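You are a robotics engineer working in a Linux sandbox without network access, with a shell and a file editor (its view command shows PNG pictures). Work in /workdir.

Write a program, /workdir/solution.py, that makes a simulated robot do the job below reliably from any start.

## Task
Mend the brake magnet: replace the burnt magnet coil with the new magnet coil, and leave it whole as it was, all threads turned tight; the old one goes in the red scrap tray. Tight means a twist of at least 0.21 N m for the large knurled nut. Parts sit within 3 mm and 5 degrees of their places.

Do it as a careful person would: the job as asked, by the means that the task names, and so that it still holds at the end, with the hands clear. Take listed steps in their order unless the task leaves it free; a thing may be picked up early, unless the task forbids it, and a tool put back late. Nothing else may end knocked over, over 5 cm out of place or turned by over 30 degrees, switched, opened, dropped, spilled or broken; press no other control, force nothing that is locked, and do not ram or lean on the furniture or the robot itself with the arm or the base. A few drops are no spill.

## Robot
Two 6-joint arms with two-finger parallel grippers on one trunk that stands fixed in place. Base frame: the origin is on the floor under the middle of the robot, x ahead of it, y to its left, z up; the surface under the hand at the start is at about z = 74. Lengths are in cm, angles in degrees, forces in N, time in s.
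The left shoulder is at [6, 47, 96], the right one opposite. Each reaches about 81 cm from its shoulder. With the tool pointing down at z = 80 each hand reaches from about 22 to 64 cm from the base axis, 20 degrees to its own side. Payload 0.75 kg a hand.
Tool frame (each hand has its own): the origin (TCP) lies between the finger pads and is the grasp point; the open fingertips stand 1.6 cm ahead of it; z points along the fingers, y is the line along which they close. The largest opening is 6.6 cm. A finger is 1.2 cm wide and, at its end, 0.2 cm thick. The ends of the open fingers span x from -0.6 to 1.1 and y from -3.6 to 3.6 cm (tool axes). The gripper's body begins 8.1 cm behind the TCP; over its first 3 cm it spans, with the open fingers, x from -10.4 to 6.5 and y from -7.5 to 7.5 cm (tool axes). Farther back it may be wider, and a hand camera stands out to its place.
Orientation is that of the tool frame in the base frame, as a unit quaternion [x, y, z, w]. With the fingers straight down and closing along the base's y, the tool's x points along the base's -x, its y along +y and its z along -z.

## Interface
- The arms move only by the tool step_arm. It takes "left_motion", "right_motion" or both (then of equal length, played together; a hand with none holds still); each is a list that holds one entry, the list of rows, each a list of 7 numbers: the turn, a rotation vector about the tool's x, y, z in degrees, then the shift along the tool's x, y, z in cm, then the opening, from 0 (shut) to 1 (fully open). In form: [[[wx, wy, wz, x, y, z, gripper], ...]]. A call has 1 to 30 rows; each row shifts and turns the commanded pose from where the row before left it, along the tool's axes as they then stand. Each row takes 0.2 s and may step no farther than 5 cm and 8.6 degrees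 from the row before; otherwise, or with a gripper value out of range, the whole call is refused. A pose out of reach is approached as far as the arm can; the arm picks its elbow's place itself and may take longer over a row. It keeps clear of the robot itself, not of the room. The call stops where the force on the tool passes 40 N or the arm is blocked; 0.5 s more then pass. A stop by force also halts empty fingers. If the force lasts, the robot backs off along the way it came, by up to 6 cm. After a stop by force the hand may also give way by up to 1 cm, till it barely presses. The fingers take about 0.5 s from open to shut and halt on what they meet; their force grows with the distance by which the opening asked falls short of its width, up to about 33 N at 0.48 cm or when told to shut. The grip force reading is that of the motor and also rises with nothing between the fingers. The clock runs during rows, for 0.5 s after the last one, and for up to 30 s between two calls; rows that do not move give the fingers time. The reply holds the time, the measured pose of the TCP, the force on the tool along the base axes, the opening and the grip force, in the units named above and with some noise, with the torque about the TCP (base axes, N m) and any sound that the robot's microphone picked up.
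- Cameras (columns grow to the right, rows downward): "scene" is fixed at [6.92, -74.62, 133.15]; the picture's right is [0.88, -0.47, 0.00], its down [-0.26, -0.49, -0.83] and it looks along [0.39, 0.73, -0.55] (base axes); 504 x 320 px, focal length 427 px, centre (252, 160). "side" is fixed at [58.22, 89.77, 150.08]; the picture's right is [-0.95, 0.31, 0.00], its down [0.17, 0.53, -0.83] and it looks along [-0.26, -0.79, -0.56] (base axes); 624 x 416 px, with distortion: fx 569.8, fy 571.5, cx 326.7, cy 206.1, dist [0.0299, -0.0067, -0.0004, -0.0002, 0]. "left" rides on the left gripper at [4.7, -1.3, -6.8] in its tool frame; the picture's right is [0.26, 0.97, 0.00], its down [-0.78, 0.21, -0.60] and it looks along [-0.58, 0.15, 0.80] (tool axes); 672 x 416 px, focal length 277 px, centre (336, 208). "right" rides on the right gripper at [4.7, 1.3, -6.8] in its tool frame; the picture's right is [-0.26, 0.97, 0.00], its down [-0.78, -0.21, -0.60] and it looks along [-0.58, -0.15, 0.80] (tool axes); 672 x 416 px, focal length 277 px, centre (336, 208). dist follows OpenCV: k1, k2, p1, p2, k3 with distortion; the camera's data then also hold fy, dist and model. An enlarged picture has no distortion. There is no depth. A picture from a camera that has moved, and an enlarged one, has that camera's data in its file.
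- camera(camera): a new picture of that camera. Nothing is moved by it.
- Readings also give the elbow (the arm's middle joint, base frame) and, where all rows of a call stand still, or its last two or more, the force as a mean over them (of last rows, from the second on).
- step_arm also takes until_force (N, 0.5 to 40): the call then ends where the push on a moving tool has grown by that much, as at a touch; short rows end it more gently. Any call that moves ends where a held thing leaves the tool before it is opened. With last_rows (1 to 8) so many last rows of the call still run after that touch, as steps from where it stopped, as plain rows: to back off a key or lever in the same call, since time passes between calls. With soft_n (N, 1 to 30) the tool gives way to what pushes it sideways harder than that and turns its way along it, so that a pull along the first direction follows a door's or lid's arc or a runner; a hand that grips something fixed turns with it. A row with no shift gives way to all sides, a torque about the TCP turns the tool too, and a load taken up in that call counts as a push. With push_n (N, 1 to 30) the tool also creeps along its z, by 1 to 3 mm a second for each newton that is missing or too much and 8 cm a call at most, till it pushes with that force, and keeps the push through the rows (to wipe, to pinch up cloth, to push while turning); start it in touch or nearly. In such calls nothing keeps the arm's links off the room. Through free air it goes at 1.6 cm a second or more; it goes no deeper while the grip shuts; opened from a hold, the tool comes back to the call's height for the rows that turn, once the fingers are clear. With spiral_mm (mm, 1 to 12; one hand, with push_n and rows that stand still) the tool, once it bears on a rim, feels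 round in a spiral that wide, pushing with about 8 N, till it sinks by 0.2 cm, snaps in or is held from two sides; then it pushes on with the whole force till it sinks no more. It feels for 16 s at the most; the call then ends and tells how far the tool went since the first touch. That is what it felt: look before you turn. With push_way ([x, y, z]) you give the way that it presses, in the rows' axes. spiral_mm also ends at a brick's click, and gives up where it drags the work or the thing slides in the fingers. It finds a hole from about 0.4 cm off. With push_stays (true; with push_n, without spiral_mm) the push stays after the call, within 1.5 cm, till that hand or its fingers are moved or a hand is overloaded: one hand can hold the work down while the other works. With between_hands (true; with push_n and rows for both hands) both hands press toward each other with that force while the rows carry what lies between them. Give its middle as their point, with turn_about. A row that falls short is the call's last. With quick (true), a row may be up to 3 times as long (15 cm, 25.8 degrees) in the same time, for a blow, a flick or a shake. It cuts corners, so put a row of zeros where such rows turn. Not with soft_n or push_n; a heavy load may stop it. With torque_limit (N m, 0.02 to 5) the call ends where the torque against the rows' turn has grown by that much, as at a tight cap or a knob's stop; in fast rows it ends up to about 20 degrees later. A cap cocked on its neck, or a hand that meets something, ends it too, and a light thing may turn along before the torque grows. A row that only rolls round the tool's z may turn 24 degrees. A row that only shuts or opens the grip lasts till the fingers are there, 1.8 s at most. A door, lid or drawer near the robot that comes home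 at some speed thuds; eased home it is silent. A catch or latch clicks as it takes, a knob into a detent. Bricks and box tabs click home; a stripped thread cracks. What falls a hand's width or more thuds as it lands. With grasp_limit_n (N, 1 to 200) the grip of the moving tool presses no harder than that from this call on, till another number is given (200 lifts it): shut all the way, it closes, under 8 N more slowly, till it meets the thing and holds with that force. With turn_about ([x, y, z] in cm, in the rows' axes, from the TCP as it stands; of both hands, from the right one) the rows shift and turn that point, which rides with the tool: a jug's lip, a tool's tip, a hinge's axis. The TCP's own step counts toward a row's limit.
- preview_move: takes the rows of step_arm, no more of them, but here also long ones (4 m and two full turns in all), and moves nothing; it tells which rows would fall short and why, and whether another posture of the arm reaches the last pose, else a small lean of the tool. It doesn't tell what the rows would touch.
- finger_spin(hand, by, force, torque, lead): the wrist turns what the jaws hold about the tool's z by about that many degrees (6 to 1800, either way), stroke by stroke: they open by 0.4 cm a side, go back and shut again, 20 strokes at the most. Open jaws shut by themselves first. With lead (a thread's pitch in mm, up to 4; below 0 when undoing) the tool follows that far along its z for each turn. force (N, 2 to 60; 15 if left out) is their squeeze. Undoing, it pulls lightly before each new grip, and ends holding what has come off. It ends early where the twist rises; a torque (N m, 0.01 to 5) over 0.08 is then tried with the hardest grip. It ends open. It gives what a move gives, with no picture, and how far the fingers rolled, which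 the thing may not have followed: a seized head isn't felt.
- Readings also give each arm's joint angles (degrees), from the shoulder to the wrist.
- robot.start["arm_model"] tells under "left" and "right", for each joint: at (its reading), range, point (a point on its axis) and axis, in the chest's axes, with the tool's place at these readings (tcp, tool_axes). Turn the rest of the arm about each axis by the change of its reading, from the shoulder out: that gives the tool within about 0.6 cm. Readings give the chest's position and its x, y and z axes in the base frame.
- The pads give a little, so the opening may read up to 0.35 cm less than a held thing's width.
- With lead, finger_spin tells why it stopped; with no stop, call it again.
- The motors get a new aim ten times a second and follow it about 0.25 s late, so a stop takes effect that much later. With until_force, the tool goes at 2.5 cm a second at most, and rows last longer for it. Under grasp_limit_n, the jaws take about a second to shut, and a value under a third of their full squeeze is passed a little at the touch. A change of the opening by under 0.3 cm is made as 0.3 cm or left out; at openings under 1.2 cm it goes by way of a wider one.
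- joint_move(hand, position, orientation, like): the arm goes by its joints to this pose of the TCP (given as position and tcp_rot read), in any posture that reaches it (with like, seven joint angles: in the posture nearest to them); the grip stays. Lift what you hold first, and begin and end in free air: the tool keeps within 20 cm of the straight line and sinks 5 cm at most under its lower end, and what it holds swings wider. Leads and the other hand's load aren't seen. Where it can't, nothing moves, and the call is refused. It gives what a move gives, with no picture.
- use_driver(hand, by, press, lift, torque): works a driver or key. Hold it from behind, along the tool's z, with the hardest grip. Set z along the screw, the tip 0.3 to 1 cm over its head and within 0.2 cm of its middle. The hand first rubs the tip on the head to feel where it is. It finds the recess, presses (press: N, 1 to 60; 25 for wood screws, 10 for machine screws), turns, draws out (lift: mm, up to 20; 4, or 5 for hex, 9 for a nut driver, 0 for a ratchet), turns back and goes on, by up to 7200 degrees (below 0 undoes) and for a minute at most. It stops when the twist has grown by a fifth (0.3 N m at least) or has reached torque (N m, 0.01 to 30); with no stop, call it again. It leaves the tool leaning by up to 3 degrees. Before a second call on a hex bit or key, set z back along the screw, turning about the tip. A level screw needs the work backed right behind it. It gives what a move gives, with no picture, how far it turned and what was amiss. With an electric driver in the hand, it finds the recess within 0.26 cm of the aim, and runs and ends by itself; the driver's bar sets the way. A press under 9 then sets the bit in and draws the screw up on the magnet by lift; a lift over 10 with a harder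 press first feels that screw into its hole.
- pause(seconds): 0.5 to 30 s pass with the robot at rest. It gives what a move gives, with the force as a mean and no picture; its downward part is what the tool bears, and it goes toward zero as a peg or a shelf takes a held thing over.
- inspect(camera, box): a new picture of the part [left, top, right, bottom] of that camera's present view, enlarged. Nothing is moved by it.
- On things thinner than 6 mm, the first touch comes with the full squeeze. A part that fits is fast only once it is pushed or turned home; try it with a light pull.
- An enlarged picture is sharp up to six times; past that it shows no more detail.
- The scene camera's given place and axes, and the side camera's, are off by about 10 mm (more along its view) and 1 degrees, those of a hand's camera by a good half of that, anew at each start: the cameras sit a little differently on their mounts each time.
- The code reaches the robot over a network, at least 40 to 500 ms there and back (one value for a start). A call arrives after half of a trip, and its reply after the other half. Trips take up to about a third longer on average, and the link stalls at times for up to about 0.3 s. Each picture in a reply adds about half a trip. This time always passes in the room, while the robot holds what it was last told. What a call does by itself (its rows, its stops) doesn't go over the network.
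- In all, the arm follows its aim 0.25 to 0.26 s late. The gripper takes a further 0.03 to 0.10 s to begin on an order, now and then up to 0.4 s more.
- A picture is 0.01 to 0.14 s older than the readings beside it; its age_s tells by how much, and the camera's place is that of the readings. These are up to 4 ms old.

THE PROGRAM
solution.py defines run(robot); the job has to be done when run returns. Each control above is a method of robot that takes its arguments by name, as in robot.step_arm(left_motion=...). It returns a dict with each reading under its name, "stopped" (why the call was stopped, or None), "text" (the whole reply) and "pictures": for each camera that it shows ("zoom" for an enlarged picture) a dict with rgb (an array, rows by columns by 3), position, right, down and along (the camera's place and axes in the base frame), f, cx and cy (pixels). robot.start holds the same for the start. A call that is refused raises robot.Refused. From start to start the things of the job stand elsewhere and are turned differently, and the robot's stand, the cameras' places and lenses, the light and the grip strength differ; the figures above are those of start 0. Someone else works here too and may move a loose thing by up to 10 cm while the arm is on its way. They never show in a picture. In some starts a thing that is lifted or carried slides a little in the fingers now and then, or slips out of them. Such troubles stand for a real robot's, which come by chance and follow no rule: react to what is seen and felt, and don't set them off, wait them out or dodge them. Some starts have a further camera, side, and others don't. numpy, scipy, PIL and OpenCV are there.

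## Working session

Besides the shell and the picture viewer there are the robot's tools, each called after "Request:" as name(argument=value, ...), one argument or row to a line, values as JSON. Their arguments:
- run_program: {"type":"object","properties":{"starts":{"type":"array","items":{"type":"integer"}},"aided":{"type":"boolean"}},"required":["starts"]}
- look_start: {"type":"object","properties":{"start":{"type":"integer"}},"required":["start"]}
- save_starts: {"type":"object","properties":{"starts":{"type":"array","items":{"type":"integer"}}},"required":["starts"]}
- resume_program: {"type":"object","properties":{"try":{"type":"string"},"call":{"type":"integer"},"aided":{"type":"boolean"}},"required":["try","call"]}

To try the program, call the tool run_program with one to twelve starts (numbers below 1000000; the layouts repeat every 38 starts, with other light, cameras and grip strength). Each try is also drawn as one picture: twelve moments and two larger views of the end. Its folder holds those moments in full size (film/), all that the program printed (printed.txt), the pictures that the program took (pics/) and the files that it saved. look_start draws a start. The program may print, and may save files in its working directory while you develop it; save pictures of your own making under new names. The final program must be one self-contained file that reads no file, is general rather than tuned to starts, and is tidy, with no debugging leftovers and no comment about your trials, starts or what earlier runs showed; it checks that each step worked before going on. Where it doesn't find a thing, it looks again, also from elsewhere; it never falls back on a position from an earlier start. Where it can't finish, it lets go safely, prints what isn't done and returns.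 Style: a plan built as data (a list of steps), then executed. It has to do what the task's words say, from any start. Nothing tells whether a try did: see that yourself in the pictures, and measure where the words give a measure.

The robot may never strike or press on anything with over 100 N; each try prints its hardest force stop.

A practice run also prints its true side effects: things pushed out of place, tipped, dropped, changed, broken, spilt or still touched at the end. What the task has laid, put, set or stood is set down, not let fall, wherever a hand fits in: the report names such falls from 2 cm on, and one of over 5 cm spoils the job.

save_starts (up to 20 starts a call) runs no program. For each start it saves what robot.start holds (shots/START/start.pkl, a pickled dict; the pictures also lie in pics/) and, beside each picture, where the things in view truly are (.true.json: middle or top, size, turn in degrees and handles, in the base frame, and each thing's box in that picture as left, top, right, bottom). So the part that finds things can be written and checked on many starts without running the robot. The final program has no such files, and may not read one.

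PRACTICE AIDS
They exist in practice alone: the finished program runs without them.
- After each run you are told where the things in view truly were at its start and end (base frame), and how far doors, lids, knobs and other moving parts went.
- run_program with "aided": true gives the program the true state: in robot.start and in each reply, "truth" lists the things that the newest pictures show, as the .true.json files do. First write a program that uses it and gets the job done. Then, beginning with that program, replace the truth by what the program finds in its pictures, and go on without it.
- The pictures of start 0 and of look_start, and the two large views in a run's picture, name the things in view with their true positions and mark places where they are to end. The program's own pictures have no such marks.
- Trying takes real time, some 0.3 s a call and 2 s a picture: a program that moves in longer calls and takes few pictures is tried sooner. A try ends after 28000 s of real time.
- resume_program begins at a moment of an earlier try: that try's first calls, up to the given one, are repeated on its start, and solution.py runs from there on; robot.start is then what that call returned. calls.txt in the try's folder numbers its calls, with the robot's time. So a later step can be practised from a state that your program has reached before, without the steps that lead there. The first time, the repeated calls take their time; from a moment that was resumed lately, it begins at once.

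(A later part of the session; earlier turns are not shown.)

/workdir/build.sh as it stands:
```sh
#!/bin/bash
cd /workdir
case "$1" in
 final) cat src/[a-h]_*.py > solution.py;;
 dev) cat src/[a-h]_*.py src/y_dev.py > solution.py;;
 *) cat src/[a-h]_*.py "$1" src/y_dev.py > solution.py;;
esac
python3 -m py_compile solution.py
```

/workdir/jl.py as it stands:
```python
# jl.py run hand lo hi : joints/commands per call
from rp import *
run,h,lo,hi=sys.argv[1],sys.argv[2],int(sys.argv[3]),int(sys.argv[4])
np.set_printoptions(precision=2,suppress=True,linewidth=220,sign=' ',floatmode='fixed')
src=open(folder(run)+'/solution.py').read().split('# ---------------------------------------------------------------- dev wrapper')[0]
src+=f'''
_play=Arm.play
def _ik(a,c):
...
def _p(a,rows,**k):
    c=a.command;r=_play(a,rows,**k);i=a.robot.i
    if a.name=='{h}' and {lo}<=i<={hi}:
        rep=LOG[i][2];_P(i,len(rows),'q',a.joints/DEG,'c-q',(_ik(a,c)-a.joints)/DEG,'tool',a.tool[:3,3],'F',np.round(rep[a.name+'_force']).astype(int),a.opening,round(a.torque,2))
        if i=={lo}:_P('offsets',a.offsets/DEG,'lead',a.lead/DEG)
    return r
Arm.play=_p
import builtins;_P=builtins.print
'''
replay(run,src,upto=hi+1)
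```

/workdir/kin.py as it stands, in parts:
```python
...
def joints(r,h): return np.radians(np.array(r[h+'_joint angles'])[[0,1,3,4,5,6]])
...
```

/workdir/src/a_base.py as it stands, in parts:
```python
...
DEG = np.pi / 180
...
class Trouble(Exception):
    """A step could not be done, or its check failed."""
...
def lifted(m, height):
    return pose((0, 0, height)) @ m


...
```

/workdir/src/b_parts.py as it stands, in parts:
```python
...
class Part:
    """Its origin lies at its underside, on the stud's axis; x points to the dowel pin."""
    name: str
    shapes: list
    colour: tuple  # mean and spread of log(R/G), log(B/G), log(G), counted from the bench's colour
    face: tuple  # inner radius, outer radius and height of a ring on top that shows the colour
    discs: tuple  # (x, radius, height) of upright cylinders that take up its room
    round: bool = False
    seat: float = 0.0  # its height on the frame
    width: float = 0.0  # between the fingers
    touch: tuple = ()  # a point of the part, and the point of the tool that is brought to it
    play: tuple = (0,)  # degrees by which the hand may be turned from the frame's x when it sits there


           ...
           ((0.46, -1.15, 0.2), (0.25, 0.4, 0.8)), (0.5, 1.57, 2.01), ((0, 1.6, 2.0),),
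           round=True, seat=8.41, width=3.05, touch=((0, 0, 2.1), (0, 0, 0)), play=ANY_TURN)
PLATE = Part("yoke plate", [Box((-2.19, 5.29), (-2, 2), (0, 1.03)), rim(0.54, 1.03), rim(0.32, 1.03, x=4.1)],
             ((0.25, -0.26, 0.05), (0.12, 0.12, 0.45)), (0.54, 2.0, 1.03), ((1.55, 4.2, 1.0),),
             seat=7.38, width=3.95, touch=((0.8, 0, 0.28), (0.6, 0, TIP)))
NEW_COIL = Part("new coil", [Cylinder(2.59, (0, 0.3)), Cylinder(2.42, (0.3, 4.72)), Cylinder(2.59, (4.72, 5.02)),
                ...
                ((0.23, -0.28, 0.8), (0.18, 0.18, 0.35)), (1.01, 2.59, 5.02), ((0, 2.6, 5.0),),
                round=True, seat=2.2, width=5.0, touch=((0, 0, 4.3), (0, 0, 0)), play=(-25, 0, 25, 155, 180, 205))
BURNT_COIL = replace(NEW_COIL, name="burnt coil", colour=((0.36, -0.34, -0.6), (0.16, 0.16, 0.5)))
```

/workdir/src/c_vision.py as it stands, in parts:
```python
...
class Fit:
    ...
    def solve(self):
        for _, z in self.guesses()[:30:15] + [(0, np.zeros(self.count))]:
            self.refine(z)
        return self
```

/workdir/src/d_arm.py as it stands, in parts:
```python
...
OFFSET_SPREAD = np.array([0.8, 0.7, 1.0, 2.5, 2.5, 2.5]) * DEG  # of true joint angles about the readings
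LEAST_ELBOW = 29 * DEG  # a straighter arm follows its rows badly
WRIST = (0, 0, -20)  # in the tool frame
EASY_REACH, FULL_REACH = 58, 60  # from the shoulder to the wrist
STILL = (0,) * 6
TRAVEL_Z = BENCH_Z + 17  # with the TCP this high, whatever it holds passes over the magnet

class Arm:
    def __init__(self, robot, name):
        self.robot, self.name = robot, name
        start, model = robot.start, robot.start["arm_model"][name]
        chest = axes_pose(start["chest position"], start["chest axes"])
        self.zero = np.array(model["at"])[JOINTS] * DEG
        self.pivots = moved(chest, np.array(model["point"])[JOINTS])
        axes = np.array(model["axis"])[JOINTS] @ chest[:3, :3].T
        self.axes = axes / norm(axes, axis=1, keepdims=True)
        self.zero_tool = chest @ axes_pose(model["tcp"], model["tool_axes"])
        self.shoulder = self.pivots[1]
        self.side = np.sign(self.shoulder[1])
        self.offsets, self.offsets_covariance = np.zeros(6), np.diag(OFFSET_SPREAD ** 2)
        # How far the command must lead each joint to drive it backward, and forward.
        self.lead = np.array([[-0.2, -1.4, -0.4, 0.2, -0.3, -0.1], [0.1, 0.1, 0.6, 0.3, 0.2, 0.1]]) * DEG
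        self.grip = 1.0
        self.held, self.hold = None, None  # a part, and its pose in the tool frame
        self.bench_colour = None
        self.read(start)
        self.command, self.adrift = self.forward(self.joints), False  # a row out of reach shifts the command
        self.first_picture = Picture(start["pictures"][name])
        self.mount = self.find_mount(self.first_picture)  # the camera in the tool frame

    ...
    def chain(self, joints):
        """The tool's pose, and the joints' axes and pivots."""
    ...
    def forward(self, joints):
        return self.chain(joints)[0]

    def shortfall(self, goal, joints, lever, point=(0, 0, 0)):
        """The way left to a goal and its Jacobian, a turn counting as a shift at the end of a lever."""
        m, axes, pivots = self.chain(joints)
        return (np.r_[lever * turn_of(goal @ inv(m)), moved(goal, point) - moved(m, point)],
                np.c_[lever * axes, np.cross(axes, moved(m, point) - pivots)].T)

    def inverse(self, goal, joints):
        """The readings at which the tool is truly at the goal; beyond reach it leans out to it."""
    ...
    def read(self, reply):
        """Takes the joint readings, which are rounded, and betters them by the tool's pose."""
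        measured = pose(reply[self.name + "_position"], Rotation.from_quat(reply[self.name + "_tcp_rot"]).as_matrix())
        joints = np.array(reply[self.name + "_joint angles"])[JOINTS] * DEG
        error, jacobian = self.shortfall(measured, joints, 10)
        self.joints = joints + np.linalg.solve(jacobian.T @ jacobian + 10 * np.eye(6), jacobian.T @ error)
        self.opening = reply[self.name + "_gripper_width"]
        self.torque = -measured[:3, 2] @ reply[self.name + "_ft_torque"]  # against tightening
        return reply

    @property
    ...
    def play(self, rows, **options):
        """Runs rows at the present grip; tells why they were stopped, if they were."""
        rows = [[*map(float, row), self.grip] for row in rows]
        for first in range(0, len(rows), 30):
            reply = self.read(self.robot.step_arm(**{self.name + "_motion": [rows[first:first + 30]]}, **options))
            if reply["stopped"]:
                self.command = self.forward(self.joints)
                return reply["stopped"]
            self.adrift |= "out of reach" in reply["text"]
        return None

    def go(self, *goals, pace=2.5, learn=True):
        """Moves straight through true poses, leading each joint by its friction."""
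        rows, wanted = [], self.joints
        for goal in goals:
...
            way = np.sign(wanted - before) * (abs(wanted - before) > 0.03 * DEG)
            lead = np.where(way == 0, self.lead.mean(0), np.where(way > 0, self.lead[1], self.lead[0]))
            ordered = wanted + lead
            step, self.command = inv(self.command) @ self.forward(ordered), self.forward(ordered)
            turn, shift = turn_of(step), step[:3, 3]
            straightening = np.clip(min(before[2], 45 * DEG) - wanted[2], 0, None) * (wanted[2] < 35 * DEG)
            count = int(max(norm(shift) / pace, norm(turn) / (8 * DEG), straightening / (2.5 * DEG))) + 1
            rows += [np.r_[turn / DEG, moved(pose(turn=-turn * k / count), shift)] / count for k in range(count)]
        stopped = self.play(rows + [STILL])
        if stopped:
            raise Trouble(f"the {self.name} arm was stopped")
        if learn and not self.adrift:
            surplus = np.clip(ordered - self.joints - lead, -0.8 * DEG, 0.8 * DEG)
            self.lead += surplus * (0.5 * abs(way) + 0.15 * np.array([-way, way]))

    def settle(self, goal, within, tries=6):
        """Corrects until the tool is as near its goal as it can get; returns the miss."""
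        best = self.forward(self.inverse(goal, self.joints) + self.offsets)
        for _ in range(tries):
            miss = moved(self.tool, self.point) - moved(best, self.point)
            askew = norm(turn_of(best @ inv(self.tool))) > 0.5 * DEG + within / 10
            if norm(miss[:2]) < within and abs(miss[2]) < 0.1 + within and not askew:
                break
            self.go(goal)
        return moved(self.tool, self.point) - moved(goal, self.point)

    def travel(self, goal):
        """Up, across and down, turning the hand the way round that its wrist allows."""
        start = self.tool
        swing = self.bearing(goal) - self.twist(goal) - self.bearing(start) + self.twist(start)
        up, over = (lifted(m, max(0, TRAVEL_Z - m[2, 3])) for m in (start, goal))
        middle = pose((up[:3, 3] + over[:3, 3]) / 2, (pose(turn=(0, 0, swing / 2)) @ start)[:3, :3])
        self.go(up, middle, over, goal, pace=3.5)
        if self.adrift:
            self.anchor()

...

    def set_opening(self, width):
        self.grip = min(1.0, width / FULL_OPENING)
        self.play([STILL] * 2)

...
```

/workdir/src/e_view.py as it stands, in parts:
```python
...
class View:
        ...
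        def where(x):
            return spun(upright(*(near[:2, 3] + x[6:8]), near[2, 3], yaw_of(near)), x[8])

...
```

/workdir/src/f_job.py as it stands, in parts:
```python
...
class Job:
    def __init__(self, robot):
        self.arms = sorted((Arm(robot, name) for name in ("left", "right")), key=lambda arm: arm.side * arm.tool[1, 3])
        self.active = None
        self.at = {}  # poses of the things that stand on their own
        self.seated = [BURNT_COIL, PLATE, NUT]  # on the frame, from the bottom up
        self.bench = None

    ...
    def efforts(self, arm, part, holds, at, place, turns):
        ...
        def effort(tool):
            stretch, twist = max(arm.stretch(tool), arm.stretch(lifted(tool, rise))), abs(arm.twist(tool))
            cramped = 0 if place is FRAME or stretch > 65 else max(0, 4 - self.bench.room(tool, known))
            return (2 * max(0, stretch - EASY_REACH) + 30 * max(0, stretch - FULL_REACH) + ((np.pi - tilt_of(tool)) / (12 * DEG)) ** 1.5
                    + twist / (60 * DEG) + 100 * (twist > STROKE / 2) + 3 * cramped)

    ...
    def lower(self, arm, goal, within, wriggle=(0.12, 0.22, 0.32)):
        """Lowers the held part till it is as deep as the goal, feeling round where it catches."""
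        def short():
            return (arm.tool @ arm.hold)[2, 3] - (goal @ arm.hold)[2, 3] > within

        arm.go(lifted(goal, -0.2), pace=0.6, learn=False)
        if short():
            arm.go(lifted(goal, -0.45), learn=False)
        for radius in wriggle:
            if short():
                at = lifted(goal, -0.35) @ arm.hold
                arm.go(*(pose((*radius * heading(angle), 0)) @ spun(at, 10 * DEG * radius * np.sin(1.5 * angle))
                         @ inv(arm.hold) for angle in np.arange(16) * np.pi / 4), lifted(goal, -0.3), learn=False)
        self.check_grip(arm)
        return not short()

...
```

```bash
cd /workdir && python3 - <<'EOF'
p='src/d_arm.py'; s=open(p).read()
s=s.replace('''LEAST_ELBOW = 29 * DEG  # a straighter arm follows its rows badly
WRIST = (0, 0, -20)  # in the tool frame
EASY_REACH, FULL_REACH = 58, 60  # from the shoulder to the wrist
''','''LEAST_ELBOW = 35 * DEG  # a straighter arm follows badly, and reads its friction as a great force
WRIST = (0, 0, -20)  # in the tool frame
EASY_REACH = 57.5  # from the shoulder to the wrist
''')
s=s.replace('''class Arm:
    def __init__(self, robot, name):
        self.robot, self.name = robot, name
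''','''class Lead:
    """A Kalman filter that learns how far the command must lead the soft joints.

    Its state is the drift of the command (turn, shift), each joint's sag and each joint's friction.
    """
    DRIFT = np.r_[[0.5 * DEG] * 3, [0.3] * 3]
    GIVE = 0.0022 * DEG  # of a joint, for each N cm of load

    def __init__(self):
        self.state = np.r_[[0] * 6, 0, -0.7, -0.1, 0, 0, 0, 0.15, 0.85, 0.33, 0.12, 0.18, 0.1] * DEG
        self.covariance = np.diag(np.r_[self.DRIFT, np.r_[0.1, 0.4, 0.3, 0.2, 0.2, 0.2, 0.1, 0.2, [0.1] * 4] * DEG] ** 2)

    def predict(self, chain, way, weight):
        """The lead at a posture that the joints reach going the given ways."""
        tool, axes, pivots = chain
        self.spread = inv(np.c_[axes, np.cross(axes, (40, 0, 90) - pivots)].T)
        self.terms, self.way = np.c_[self.spread, np.eye(6), np.diag(way)], way
        return self.terms @ self.state + self.GIVE * weight * np.cross(axes, tool[:3, 3] - pivots)[:, 2]

    def correct(self, miss):
        """Learns from how far the joints fell short with the lead last predicted."""
        self.covariance += np.diag(np.r_[0.1 * self.DRIFT, [0.04 * DEG] * 6, [0] * 6] ** 2)
        noise = self.spread @ np.diag(0.3 * self.DRIFT) ** 2 @ self.spread.T
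        noise += np.diag(np.where(self.way == 0, 10 * DEG, 0.14 * DEG) ** 2)
        gain = self.covariance @ self.terms.T @ inv(self.terms @ self.covariance @ self.terms.T + noise)
        self.state += gain @ np.clip(miss, -2.5 * DEG, 2.5 * DEG)
        self.covariance -= gain @ self.terms @ self.covariance

    def restart(self):
        self.state[:6] = 0
        self.covariance[:6, :6] += np.diag(self.DRIFT ** 2)


class Arm:
    def __init__(self, robot, name, both):
        self.robot, self.name, self.both = robot, name, both
''')
a=s.index('        # How far the command must lead'); b=s.index('        self.grip = 1.0')
s=s[:a]+'        self.lead = Lead()\n'+s[b:]
s=s.replace("        self.command, self.adrift = self.forward(self.joints), False  # a row out of reach shifts the command\n","        self.command = self.forward(self.joints)\n")
a=s.index('            reply = self.read(self.robot.step_arm'); b=s.index('            step, self.command = inv(self.command)')
s=s[:a]+'''            reply = self.robot.step_arm(**{self.name + "_motion": [rows[first:first + 30]]}, **options)
            self.read(reply)
            if reply["stopped"]:
                for arm in self.both:
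                    arm.restart(reply)
                return reply["stopped"]
        if "out of reach" in reply["text"]:
            self.restart(reply)
        return None

    def restart(self, reply):
        """A stop makes the measured pose the commanded one."""
        self.read(reply)
        self.command = self.forward(self.joints)
        self.lead.restart()

    def go(self, *goals, pace=2.5, learn=True):
        """Moves straight through true poses; learn tells that nothing is touched on the way."""
        rows, wanted = [], self.joints
        for goal in goals:
            before, wanted = wanted, self.inverse(goal, wanted)
            way = np.sign(wanted - before) * (abs(wanted - before) > 0.03 * DEG)
            ordered = wanted + self.lead.predict(self.chain(wanted), way, self.held.weight if self.held else 0)
'''+s[b:]
s=s.replace("straightening = np.clip(min(before[2], 45 * DEG) - wanted[2], 0, None) * (wanted[2] < 35 * DEG)","straightening = min(before[2], 60 * DEG) - wanted[2]")
s=s.replace("straightening / (2.5 * DEG))","straightening / (4 * DEG))")
a=s.index('        stopped = self.play(rows + [STILL])'); b=s.index('    def settle(')
s=s[:a]+'''        if self.play(rows + [STILL]):
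            raise Trouble(f"the {self.name} arm was stopped")
        if learn:
            self.lead.correct(wanted - self.joints)

'''+s[b:]
a=s.index('        if self.adrift:'); b=s.index('    def set_opening')
s=s[:a]+'\n'+s[b:]
s=s.replace('''  # against tightening
        return reply
''','''  # against tightening
''')
s=s.replace('''        self.go(up, middle, over, goal, pace=3.5)''','''        self.go(*[up] * (start[2, 3] < TRAVEL_Z), middle, *[over] * (goal[2, 3] < TRAVEL_Z), goal, pace=3.5)''')
open(p,'w').write(s)

p='src/b_parts.py'; s=open(p).read()
s=s.replace('''    width: float = 0.0  # between the fingers
''','''    width: float = 0.0  # between the fingers
    weight: float = 0.0  # N
''')
s=s.replace('width=3.05,','width=3.05, weight=0.8,').replace('width=3.95,','width=3.95, weight=2.4,').replace('width=5.0,','width=5.0, weight=5.0,')
open(p,'w').write(s)

p='src/f_job.py'; s=open(p).read()
s=s.replace('''        self.arms = sorted((Arm(robot, name) for name in ("left", "right")), key=lambda arm: arm.side * arm.tool[1, 3])
''','''        self.arms = []
        self.arms += [Arm(robot, name, self.arms) for name in ("left", "right")]
        self.arms.sort(key=lambda arm: arm.side * arm.tool[1, 3])
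''')
s=s.replace('2 * max(0, stretch - EASY_REACH) + 30 * max(0, stretch - FULL_REACH)','1.5 * max(0, stretch - EASY_REACH) ** 2')
s=s.replace('''        for radius in wriggle:
            if short():
                at = lifted(goal, -0.35) @ arm.hold
''','''        for radius in wriggle:
            if short():
                at = lifted(goal, -0.4 - radius) @ arm.hold
''')
open(p,'w').write(s)
p='jl.py'; s=open(p).read()
s=s.replace("def _ik(a,c):\n    o=a.offsets;a.offsets=o*0;q=a.inverse(c,a.joints);a.offsets=o;return q","def _ik(a,c):\n    q=a.joints\n    for _ in range(30):\n        e,J=a.shortfall(c,q,10); q=q+np.linalg.solve(J.T@J+.05*np.eye(6),J.T@e)\n    return q").replace("'lead',a.lead/DEG","'lead',a.lead.state/DEG")
open(p,'w').write(s)
EOF
sed -i 's/ \* 2600/ * 1200/' src/y_dev.py; sed -n '/def play/,/def set_opening/p' src/d_arm.py; ./build.sh dev
```

```text
    def play(self, rows, **options):
        """Runs rows at the present grip; tells why they were stopped, if they were."""
        rows = [[*map(float, row), self.grip] for row in rows]
        for first in range(0, len(rows), 30):
            reply = self.robot.step_arm(**{self.name + "_motion": [rows[first:first + 30]]}, **options)
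            self.read(reply)
            if reply["stopped"]:
                for arm in self.both:
                    arm.restart(reply)
                return reply["stopped"]
        if "out of reach" in reply["text"]:
            self.restart(reply)
        return None

    def restart(self, reply):
        """A stop makes the measured pose the commanded one."""
        self.read(reply)
        self.command = self.forward(self.joints)
        self.lead.restart()

    def go(self, *goals, pace=2.5, learn=True):
        """Moves straight through true poses; learn tells that nothing is touched on the way."""
        rows, wanted = [], self.joints
        for goal in goals:
            before, wanted = wanted, self.inverse(goal, wanted)
            way = np.sign(wanted - before) * (abs(wanted - before) > 0.03 * DEG)
            ordered = wanted + self.lead.predict(self.chain(wanted), way, self.held.weight if self.held else 0)
            step, self.command = inv(self.command) @ self.forward(ordered), self.forward(ordered)
            turn, shift = turn_of(step), step[:3, 3]
            straightening = min(before[2], 60 * DEG) - wanted[2]
            count = int(max(norm(shift) / pace, norm(turn) / (8 * DEG), straightening / (4 * DEG))) + 1
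            rows += [np.r_[turn / DEG, moved(pose(turn=-turn * k / count), shift)] / count for k in range(count)]
        if self.play(rows + [STILL]):
            raise Trouble(f"the {self.name} arm was stopped")
        if learn:
            self.lead.correct(wanted - self.joints)

    def settle(self, goal, within, tries=6):
        """Corrects until the tool is as near its goal as it can get; returns the miss."""
        best = self.forward(self.inverse(goal, self.joints) + self.offsets)
        for _ in range(tries):
            miss = moved(self.tool, self.point) - moved(best, self.point)
            askew = norm(turn_of(best @ inv(self.tool))) > 0.5 * DEG + within / 10
            if norm(miss[:2]) < within and abs(miss[2]) < 0.1 + within and not askew:
                break
            self.go(goal)
        return moved(self.tool, self.point) - moved(goal, self.point)

    def travel(self, goal):
        """Up, across and down, turning the hand the way round that its wrist allows."""
        start = self.tool
        swing = self.bearing(goal) - self.twist(goal) - self.bearing(start) + self.twist(start)
        up, over = (lifted(m, max(0, TRAVEL_Z - m[2, 3])) for m in (start, goal))
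        middle = pose((up[:3, 3] + over[:3, 3]) / 2, (pose(turn=(0, 0, swing / 2)) @ start)[:3, :3])
        self.go(*[up] * (start[2, 3] < TRAVEL_Z), middle, *[over] * (goal[2, 3] < TRAVEL_Z), goal, pace=3.5)

    def set_opening(self, width):
```

Request:
run_program(
  starts=[6,17,25,18,34,11],
  aided=true,
)

```text
start 6: the program ran to its end; ended at 0 s after 0 calls; force stops 0; side effects: none; picture: runs/022_start6/film.png
truly, at the start (base frame, cm): brake magnet frame middle [38.0, -18.2, 78.7], turned -53.0 degrees; new magnet coil middle [52.9, -10.3, 76.5], turned 170.0 degrees; yoke plate middle [39.2, -17.3, 81.8], turned -53.0 degrees; large knurled nut middle [38.0, -18.2, 83.4], turned -53.0 degrees; burnt magnet coil middle [38.0, -18.2, 78.7], turned -53.0 degrees; scrap top [44.5, 22.0, 74.4], turned -90.0 degrees; red scrap tray middle [44.5, 22.0, 75.5], turned -90.0 degrees; leaflet middle [68.3, -5.0, 87.3], turned -90.0 degrees; magnet wire reel middle [68.5, -51.0, 79.8], turned 0.0 degrees
truly, at the end (base frame, cm): brake magnet frame middle [38.0, -18.2, 78.7], turned -53.0 degrees; new magnet coil middle [52.9, -10.3, 76.5], turned 170.0 degrees; yoke plate middle [39.2, -17.3, 81.8], turned -53.0 degrees; large knurled nut middle [38.0, -18.2, 83.4], turned -53.0 degrees; burnt magnet coil middle [38.0, -18.2, 78.7], turned -53.0 degrees; scrap top [44.5, 22.0, 74.4], turned -90.0 degrees; red scrap tray middle [44.5, 22.0, 75.5], turned -90.0 degrees; leaflet middle [68.3, -5.0, 87.3], turned -90.0 degrees; magnet wire reel middle [68.5, -51.0, 79.8], turned 0.0 degrees
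Traceback (most recent call last):
  File "solution.py", line 1226, in run
    try: _run(lg)
         ~~~~^^^^
  File "solution.py", line 1148, in run
    action(job, *arguments)
    ~~~~~~^^^^^^^^^^^^^^^^^
  File "solution.py", line 808, in survey
    arm.travel(self.lookout(arm, index))
    ~~~~~~~~~~^^^^^^^^^^^^^^^^^^^^^^^^^^
  File "solution.py", line 556, in travel
    self.go(*[up] * (start[2, 3] < TRAVEL_Z), middle, *[over] * (goal[2, 3] < TRAVEL_Z), goal, pace=3.5)
             ~~~~~^~~~~~~~~~~~~~~~~~~~~~~~~~
TypeError: can't multiply sequence by non-int of type 'numpy.bool'

                                                                                                                                                                                                                                                                                                                                                                                                                                                                                                                                                                                                                                                                                                                                                                                                                                                                                                                                                                                                                                                                                                                                                                                                                                                
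CRASH AVEL_Z), middle, *[over] * (goal[2, 3] < TRAVEL_Z), goal, pace=3.5)
             ~~~~~^~~~~~~~~~~~~~~~~~~~~~~~~~
TypeError: can't multiply sequence by non-int of type 'numpy.bool'

start 17: the program ran to its end; ended at 0 s after 0 calls; force stops 0; side effects: none; picture: runs/022_start17/film.png
truly, at the start (base frame, cm): brake magnet frame middle [45.1, -2.8, 78.7], turned -78.0 degrees; new magnet coil middle [41.3, -24.2, 76.5], turned 34.0 degrees; yoke plate middle [46.6, -2.5, 81.8], turned -78.0 degrees; large knurled nut middle [45.1, -2.8, 83.4], turned -78.0 degrees; burnt magnet coil middle [45.1, -2.8, 78.7], turned -78.0 degrees; scrap top [44.5, 32.0, 74.4], turned -90.0 degrees; red scrap tray middle [44.5, 32.0, 75.5], turned -90.0 degrees; leaflet middle [64.6, -6.5, 87.3], turned -94.0 degrees
truly, at the end (base frame, cm): brake magnet frame middle [45.1, -2.8, 78.7], turned -78.0 degrees; new magnet coil middle [41.3, -24.2, 76.5], turned 34.0 degrees; yoke plate middle [46.6, -2.5, 81.8], turned -78.0 degrees; large knurled nut middle [45.1, -2.8, 83.4], turned -78.0 degrees; burnt magnet coil middle [45.1, -2.8, 78.7], turned -78.0 degrees; scrap top [44.5, 32.0, 74.4], turned -90.0 degrees; red scrap tray middle [44.5, 32.0, 75.5], turned -90.0 degrees; leaflet middle [64.6, -6.5, 87.3], turned -94.0 degrees
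Traceback (most recent call last):
  File "solution.py", line 1226, in run
    try: _run(lg)
         ~~~~^^^^
  File "solution.py", line 1148, in run
    action(job, *arguments)
    ~~~~~~^^^^^^^^^^^^^^^^^
  File "solution.py", line 808, in survey
    arm.travel(self.lookout(arm, index))
    ~~~~~~~~~~^^^^^^^^^^^^^^^^^^^^^^^^^^
  File "solution.py", line 556, in travel
    self.go(*[up] * (start[2, 3] < TRAVEL_Z), middle, *[over] * (goal[2, 3] < TRAVEL_Z), goal, pace=3.5)
             ~~~~~^~~~~~~~~~~~~~~~~~~~~~~~~~
TypeError: can't multiply sequence by non-int of type 'numpy.bool'

                                                                                                                                                                                                                                                                                                                                                                                                                                                                                                                                                                                                                                                                                                                                                                                                                                                                                                                                                                                                                                                                                                                                                                                                                                                
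CRASH AVEL_Z), middle, *[over] * (goal[2, 3] < TRAVEL_Z), goal, pace=3.5)
             ~~~~~^~~~~~~~~~~~~~~~~~~~~~~~~~
TypeError: can't multiply sequence by non-int of type 'numpy.bool'

start 25: the program ran to its end; ended at 0 s after 0 calls; force stops 0; side effects: none; picture: runs/022_start25/film.png
truly, at the start (base frame, cm): brake magnet frame middle [47.1, 9.4, 78.7], turned -69.0 degrees; new magnet coil middle [52.0, -7.2, 76.5], turned 126.0 degrees; yoke plate middle [48.5, 10.0, 81.8], turned -69.0 degrees; large knurled nut middle [47.1, 9.4, 83.4], turned -69.0 degrees; burnt magnet coil middle [47.1, 9.4, 78.7], turned -69.0 degrees; scrap top [44.5, 32.0, 74.4], turned -90.0 degrees; red scrap tray middle [44.5, 32.0, 75.5], turned -90.0 degrees; leaflet middle [67.9, 6.4, 87.3], turned -90.0 degrees
truly, at the end (base frame, cm): brake magnet frame middle [47.1, 9.4, 78.7], turned -69.0 degrees; new magnet coil middle [52.0, -7.2, 76.5], turned 126.0 degrees; yoke plate middle [48.5, 10.0, 81.8], turned -69.0 degrees; large knurled nut middle [47.1, 9.4, 83.4], turned -69.0 degrees; burnt magnet coil middle [47.1, 9.4, 78.7], turned -69.0 degrees; scrap top [44.5, 32.0, 74.4], turned -90.0 degrees; red scrap tray middle [44.5, 32.0, 75.5], turned -90.0 degrees; leaflet middle [67.9, 6.4, 87.3], turned -90.0 degrees
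Traceback (most recent call last):
  File "solution.py", line 1226, in run
    try: _run(lg)
         ~~~~^^^^
  File "solution.py", line 1148, in run
    action(job, *arguments)
    ~~~~~~^^^^^^^^^^^^^^^^^
  File "solution.py", line 808, in survey
    arm.travel(self.lookout(arm, index))
    ~~~~~~~~~~^^^^^^^^^^^^^^^^^^^^^^^^^^
  File "solution.py", line 556, in travel
    self.go(*[up] * (start[2, 3] < TRAVEL_Z), middle, *[over] * (goal[2, 3] < TRAVEL_Z), goal, pace=3.5)
             ~~~~~^~~~~~~~~~~~~~~~~~~~~~~~~~
TypeError: can't multiply sequence by non-int of type 'numpy.bool'

                                                                                                                                                                                                                                                                                                                                                                                                                                                                                                                                                                                                                                                                                                                                                                                                                                                                                                                                                                                                                                                                                                                                                                                                                                                
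CRASH AVEL_Z), middle, *[over] * (goal[2, 3] < TRAVEL_Z), goal, pace=3.5)
             ~~~~~^~~~~~~~~~~~~~~~~~~~~~~~~~
TypeError: can't multiply sequence by non-int of type 'numpy.bool'

start 18: the program ran to its end; ended at 0 s after 0 calls; force stops 0; side effects: none; picture: runs/022_start18/film.png
truly, at the start (base frame, cm): brake magnet frame middle [42.3, -10.2, 78.7], turned -91.0 degrees; new magnet coil middle [39.8, 6.4, 76.5], turned 71.0 degrees; yoke plate middle [43.8, -10.2, 81.8], turned -91.0 degrees; large knurled nut middle [42.3, -10.2, 83.4], turned -91.0 degrees; burnt magnet coil middle [42.3, -10.2, 78.7], turned -91.0 degrees; scrap top [39.5, 22.0, 74.4], turned -90.0 degrees; red scrap tray middle [39.5, 22.0, 75.5], turned -90.0 degrees; leaflet middle [60.4, -6.1, 87.3], turned -91.0 degrees
truly, at the end (base frame, cm): brake magnet frame middle [42.3, -10.2, 78.7], turned -91.0 degrees; new magnet coil middle [39.8, 6.4, 76.5], turned 71.0 degrees; yoke plate middle [43.8, -10.2, 81.8], turned -91.0 degrees; large knurled nut middle [42.3, -10.2, 83.4], turned -91.0 degrees; burnt magnet coil middle [42.3, -10.2, 78.7], turned -91.0 degrees; scrap top [39.5, 22.0, 74.4], turned -90.0 degrees; red scrap tray middle [39.5, 22.0, 75.5], turned -90.0 degrees; leaflet middle [60.4, -6.1, 87.3], turned -91.0 degrees
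Traceback (most recent call last):
  File "solution.py", line 1226, in run
    try: _run(lg)
         ~~~~^^^^
  File "solution.py", line 1148, in run
    action(job, *arguments)
    ~~~~~~^^^^^^^^^^^^^^^^^
  File "solution.py", line 808, in survey
    arm.travel(self.lookout(arm, index))
    ~~~~~~~~~~^^^^^^^^^^^^^^^^^^^^^^^^^^
  File "solution.py", line 556, in travel
    self.go(*[up] * (start[2, 3] < TRAVEL_Z), middle, *[over] * (goal[2, 3] < TRAVEL_Z), goal, pace=3.5)
             ~~~~~^~~~~~~~~~~~~~~~~~~~~~~~~~
TypeError: can't multiply sequence by non-int of type 'numpy.bool'

                                                                                                                                                                                                                                                                                                                                                                                                                                                                                                                                                                                                                                                                                                                                                                                                                                                                                                                                                                                                                                                                                                                                                                                                                                                
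CRASH AVEL_Z), middle, *[over] * (goal[2, 3] < TRAVEL_Z), goal, pace=3.5)
             ~~~~~^~~~~~~~~~~~~~~~~~~~~~~~~~
TypeError: can't multiply sequence by non-int of type 'numpy.bool'

start 34: the program ran to its end; ended at 0 s after 0 calls; force stops 0; side effects: none; picture: runs/022_start34/film.png
truly, at the start (base frame, cm): brake magnet frame middle [39.2, -13.5, 78.7], turned -89.0 degrees; new magnet coil middle [50.5, -12.4, 76.5], turned -146.0 degrees; yoke plate middle [40.8, -13.5, 81.8], turned -89.0 degrees; large knurled nut middle [39.2, -13.5, 83.4], turned -89.0 degrees; burnt magnet coil middle [39.2, -13.5, 78.7], turned -89.0 degrees; scrap top [44.5, 12.0, 74.4], turned -90.0 degrees; red scrap tray middle [44.5, 12.0, 75.5], turned -90.0 degrees; leaflet middle [68.1, -9.6, 87.3], turned -90.0 degrees
truly, at the end (base frame, cm): brake magnet frame middle [39.2, -13.5, 78.7], turned -89.0 degrees; new magnet coil middle [50.5, -12.4, 76.5], turned -146.0 degrees; yoke plate middle [40.8, -13.5, 81.8], turned -89.0 degrees; large knurled nut middle [39.2, -13.5, 83.4], turned -89.0 degrees; burnt magnet coil middle [39.2, -13.5, 78.7], turned -89.0 degrees; scrap top [44.5, 12.0, 74.4], turned -90.0 degrees; red scrap tray middle [44.5, 12.0, 75.5], turned -90.0 degrees; leaflet middle [68.1, -9.6, 87.3], turned -90.0 degrees
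Traceback (most recent call last):
  File "solution.py", line 1226, in run
    try: _run(lg)
         ~~~~^^^^
  File "solution.py", line 1148, in run
    action(job, *arguments)
    ~~~~~~^^^^^^^^^^^^^^^^^
  File "solution.py", line 808, in survey
    arm.travel(self.lookout(arm, index))
    ~~~~~~~~~~^^^^^^^^^^^^^^^^^^^^^^^^^^
  File "solution.py", line 556, in travel
    self.go(*[up] * (start[2, 3] < TRAVEL_Z), middle, *[over] * (goal[2, 3] < TRAVEL_Z), goal, pace=3.5)
             ~~~~~^~~~~~~~~~~~~~~~~~~~~~~~~~
TypeError: can't multiply sequence by non-int of type 'numpy.bool'

                                                                                                                                                                                                                                                                                                                                                                                                                                                                                                                                                                                                                                                                                                                                                                                                                                                                                                                                                                                                                                                                                                                                                                                                                                                
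CRASH AVEL_Z), middle, *[over] * (goal[2, 3] < TRAVEL_Z), goal, pace=3.5)
             ~~~~~^~~~~~~~~~~~~~~~~~~~~~~~~~
TypeError: can't multiply sequence by non-int of type 'numpy.bool'

start 11: the program ran to its end; ended at 0 s after 0 calls; force stops 0; side effects: none; picture: runs/022_start11/film.png
truly, at the start (base frame, cm): brake magnet frame middle [46.3, 4.2, 78.7], turned -39.0 degrees; new magnet coil middle [52.3, -13.1, 76.5], turned -135.0 degrees; yoke plate middle [47.3, 5.4, 81.8], turned -39.0 degrees; large knurled nut middle [46.3, 4.2, 83.4], turned -39.0 degrees; burnt magnet coil middle [46.3, 4.2, 78.7], turned -39.0 degrees; scrap top [49.5, 27.0, 74.4], turned -90.0 degrees; red scrap tray middle [49.5, 27.0, 75.5], turned -90.0 degrees
truly, at the end (base frame, cm): brake magnet frame middle [46.3, 4.2, 78.7], turned -39.0 degrees; new magnet coil middle [52.3, -13.1, 76.5], turned -135.0 degrees; yoke plate middle [47.3, 5.4, 81.8], turned -39.0 degrees; large knurled nut middle [46.3, 4.2, 83.4], turned -39.0 degrees; burnt magnet coil middle [46.3, 4.2, 78.7], turned -39.0 degrees; scrap top [49.5, 27.0, 74.4], turned -90.0 degrees; red scrap tray middle [49.5, 27.0, 75.5], turned -90.0 degrees
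Traceback (most recent call last):
  File "solution.py", line 1226, in run
    try: _run(lg)
         ~~~~^^^^
  File "solution.py", line 1148, in run
    action(job, *arguments)
    ~~~~~~^^^^^^^^^^^^^^^^^
  File "solution.py", line 808, in survey
    arm.travel(self.lookout(arm, index))
    ~~~~~~~~~~^^^^^^^^^^^^^^^^^^^^^^^^^^
  File "solution.py", line 556, in travel
    self.go(*[up] * (start[2, 3] < TRAVEL_Z), middle, *[over] * (goal[2, 3] < TRAVEL_Z), goal, pace=3.5)
             ~~~~~^~~~~~~~~~~~~~~~~~~~~~~~~~
TypeError: can't multiply sequence by non-int of type 'numpy.bool'

                                                                                                                                                                                                                                                                                                                                                                                                                                                                                                                                                                                                                                                                                                                                                                                                                                                                                                                                                                                                                                                                                                                                                                                                                                                
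CRASH AVEL_Z), middle, *[over] * (goal[2, 3] < TRAVEL_Z), goal, pace=3.5)
             ~~~~~^~~~~~~~~~~~~~~~~~~~~~~~~~
TypeError: can't multiply sequence by non-int of type 'numpy.bool'
```

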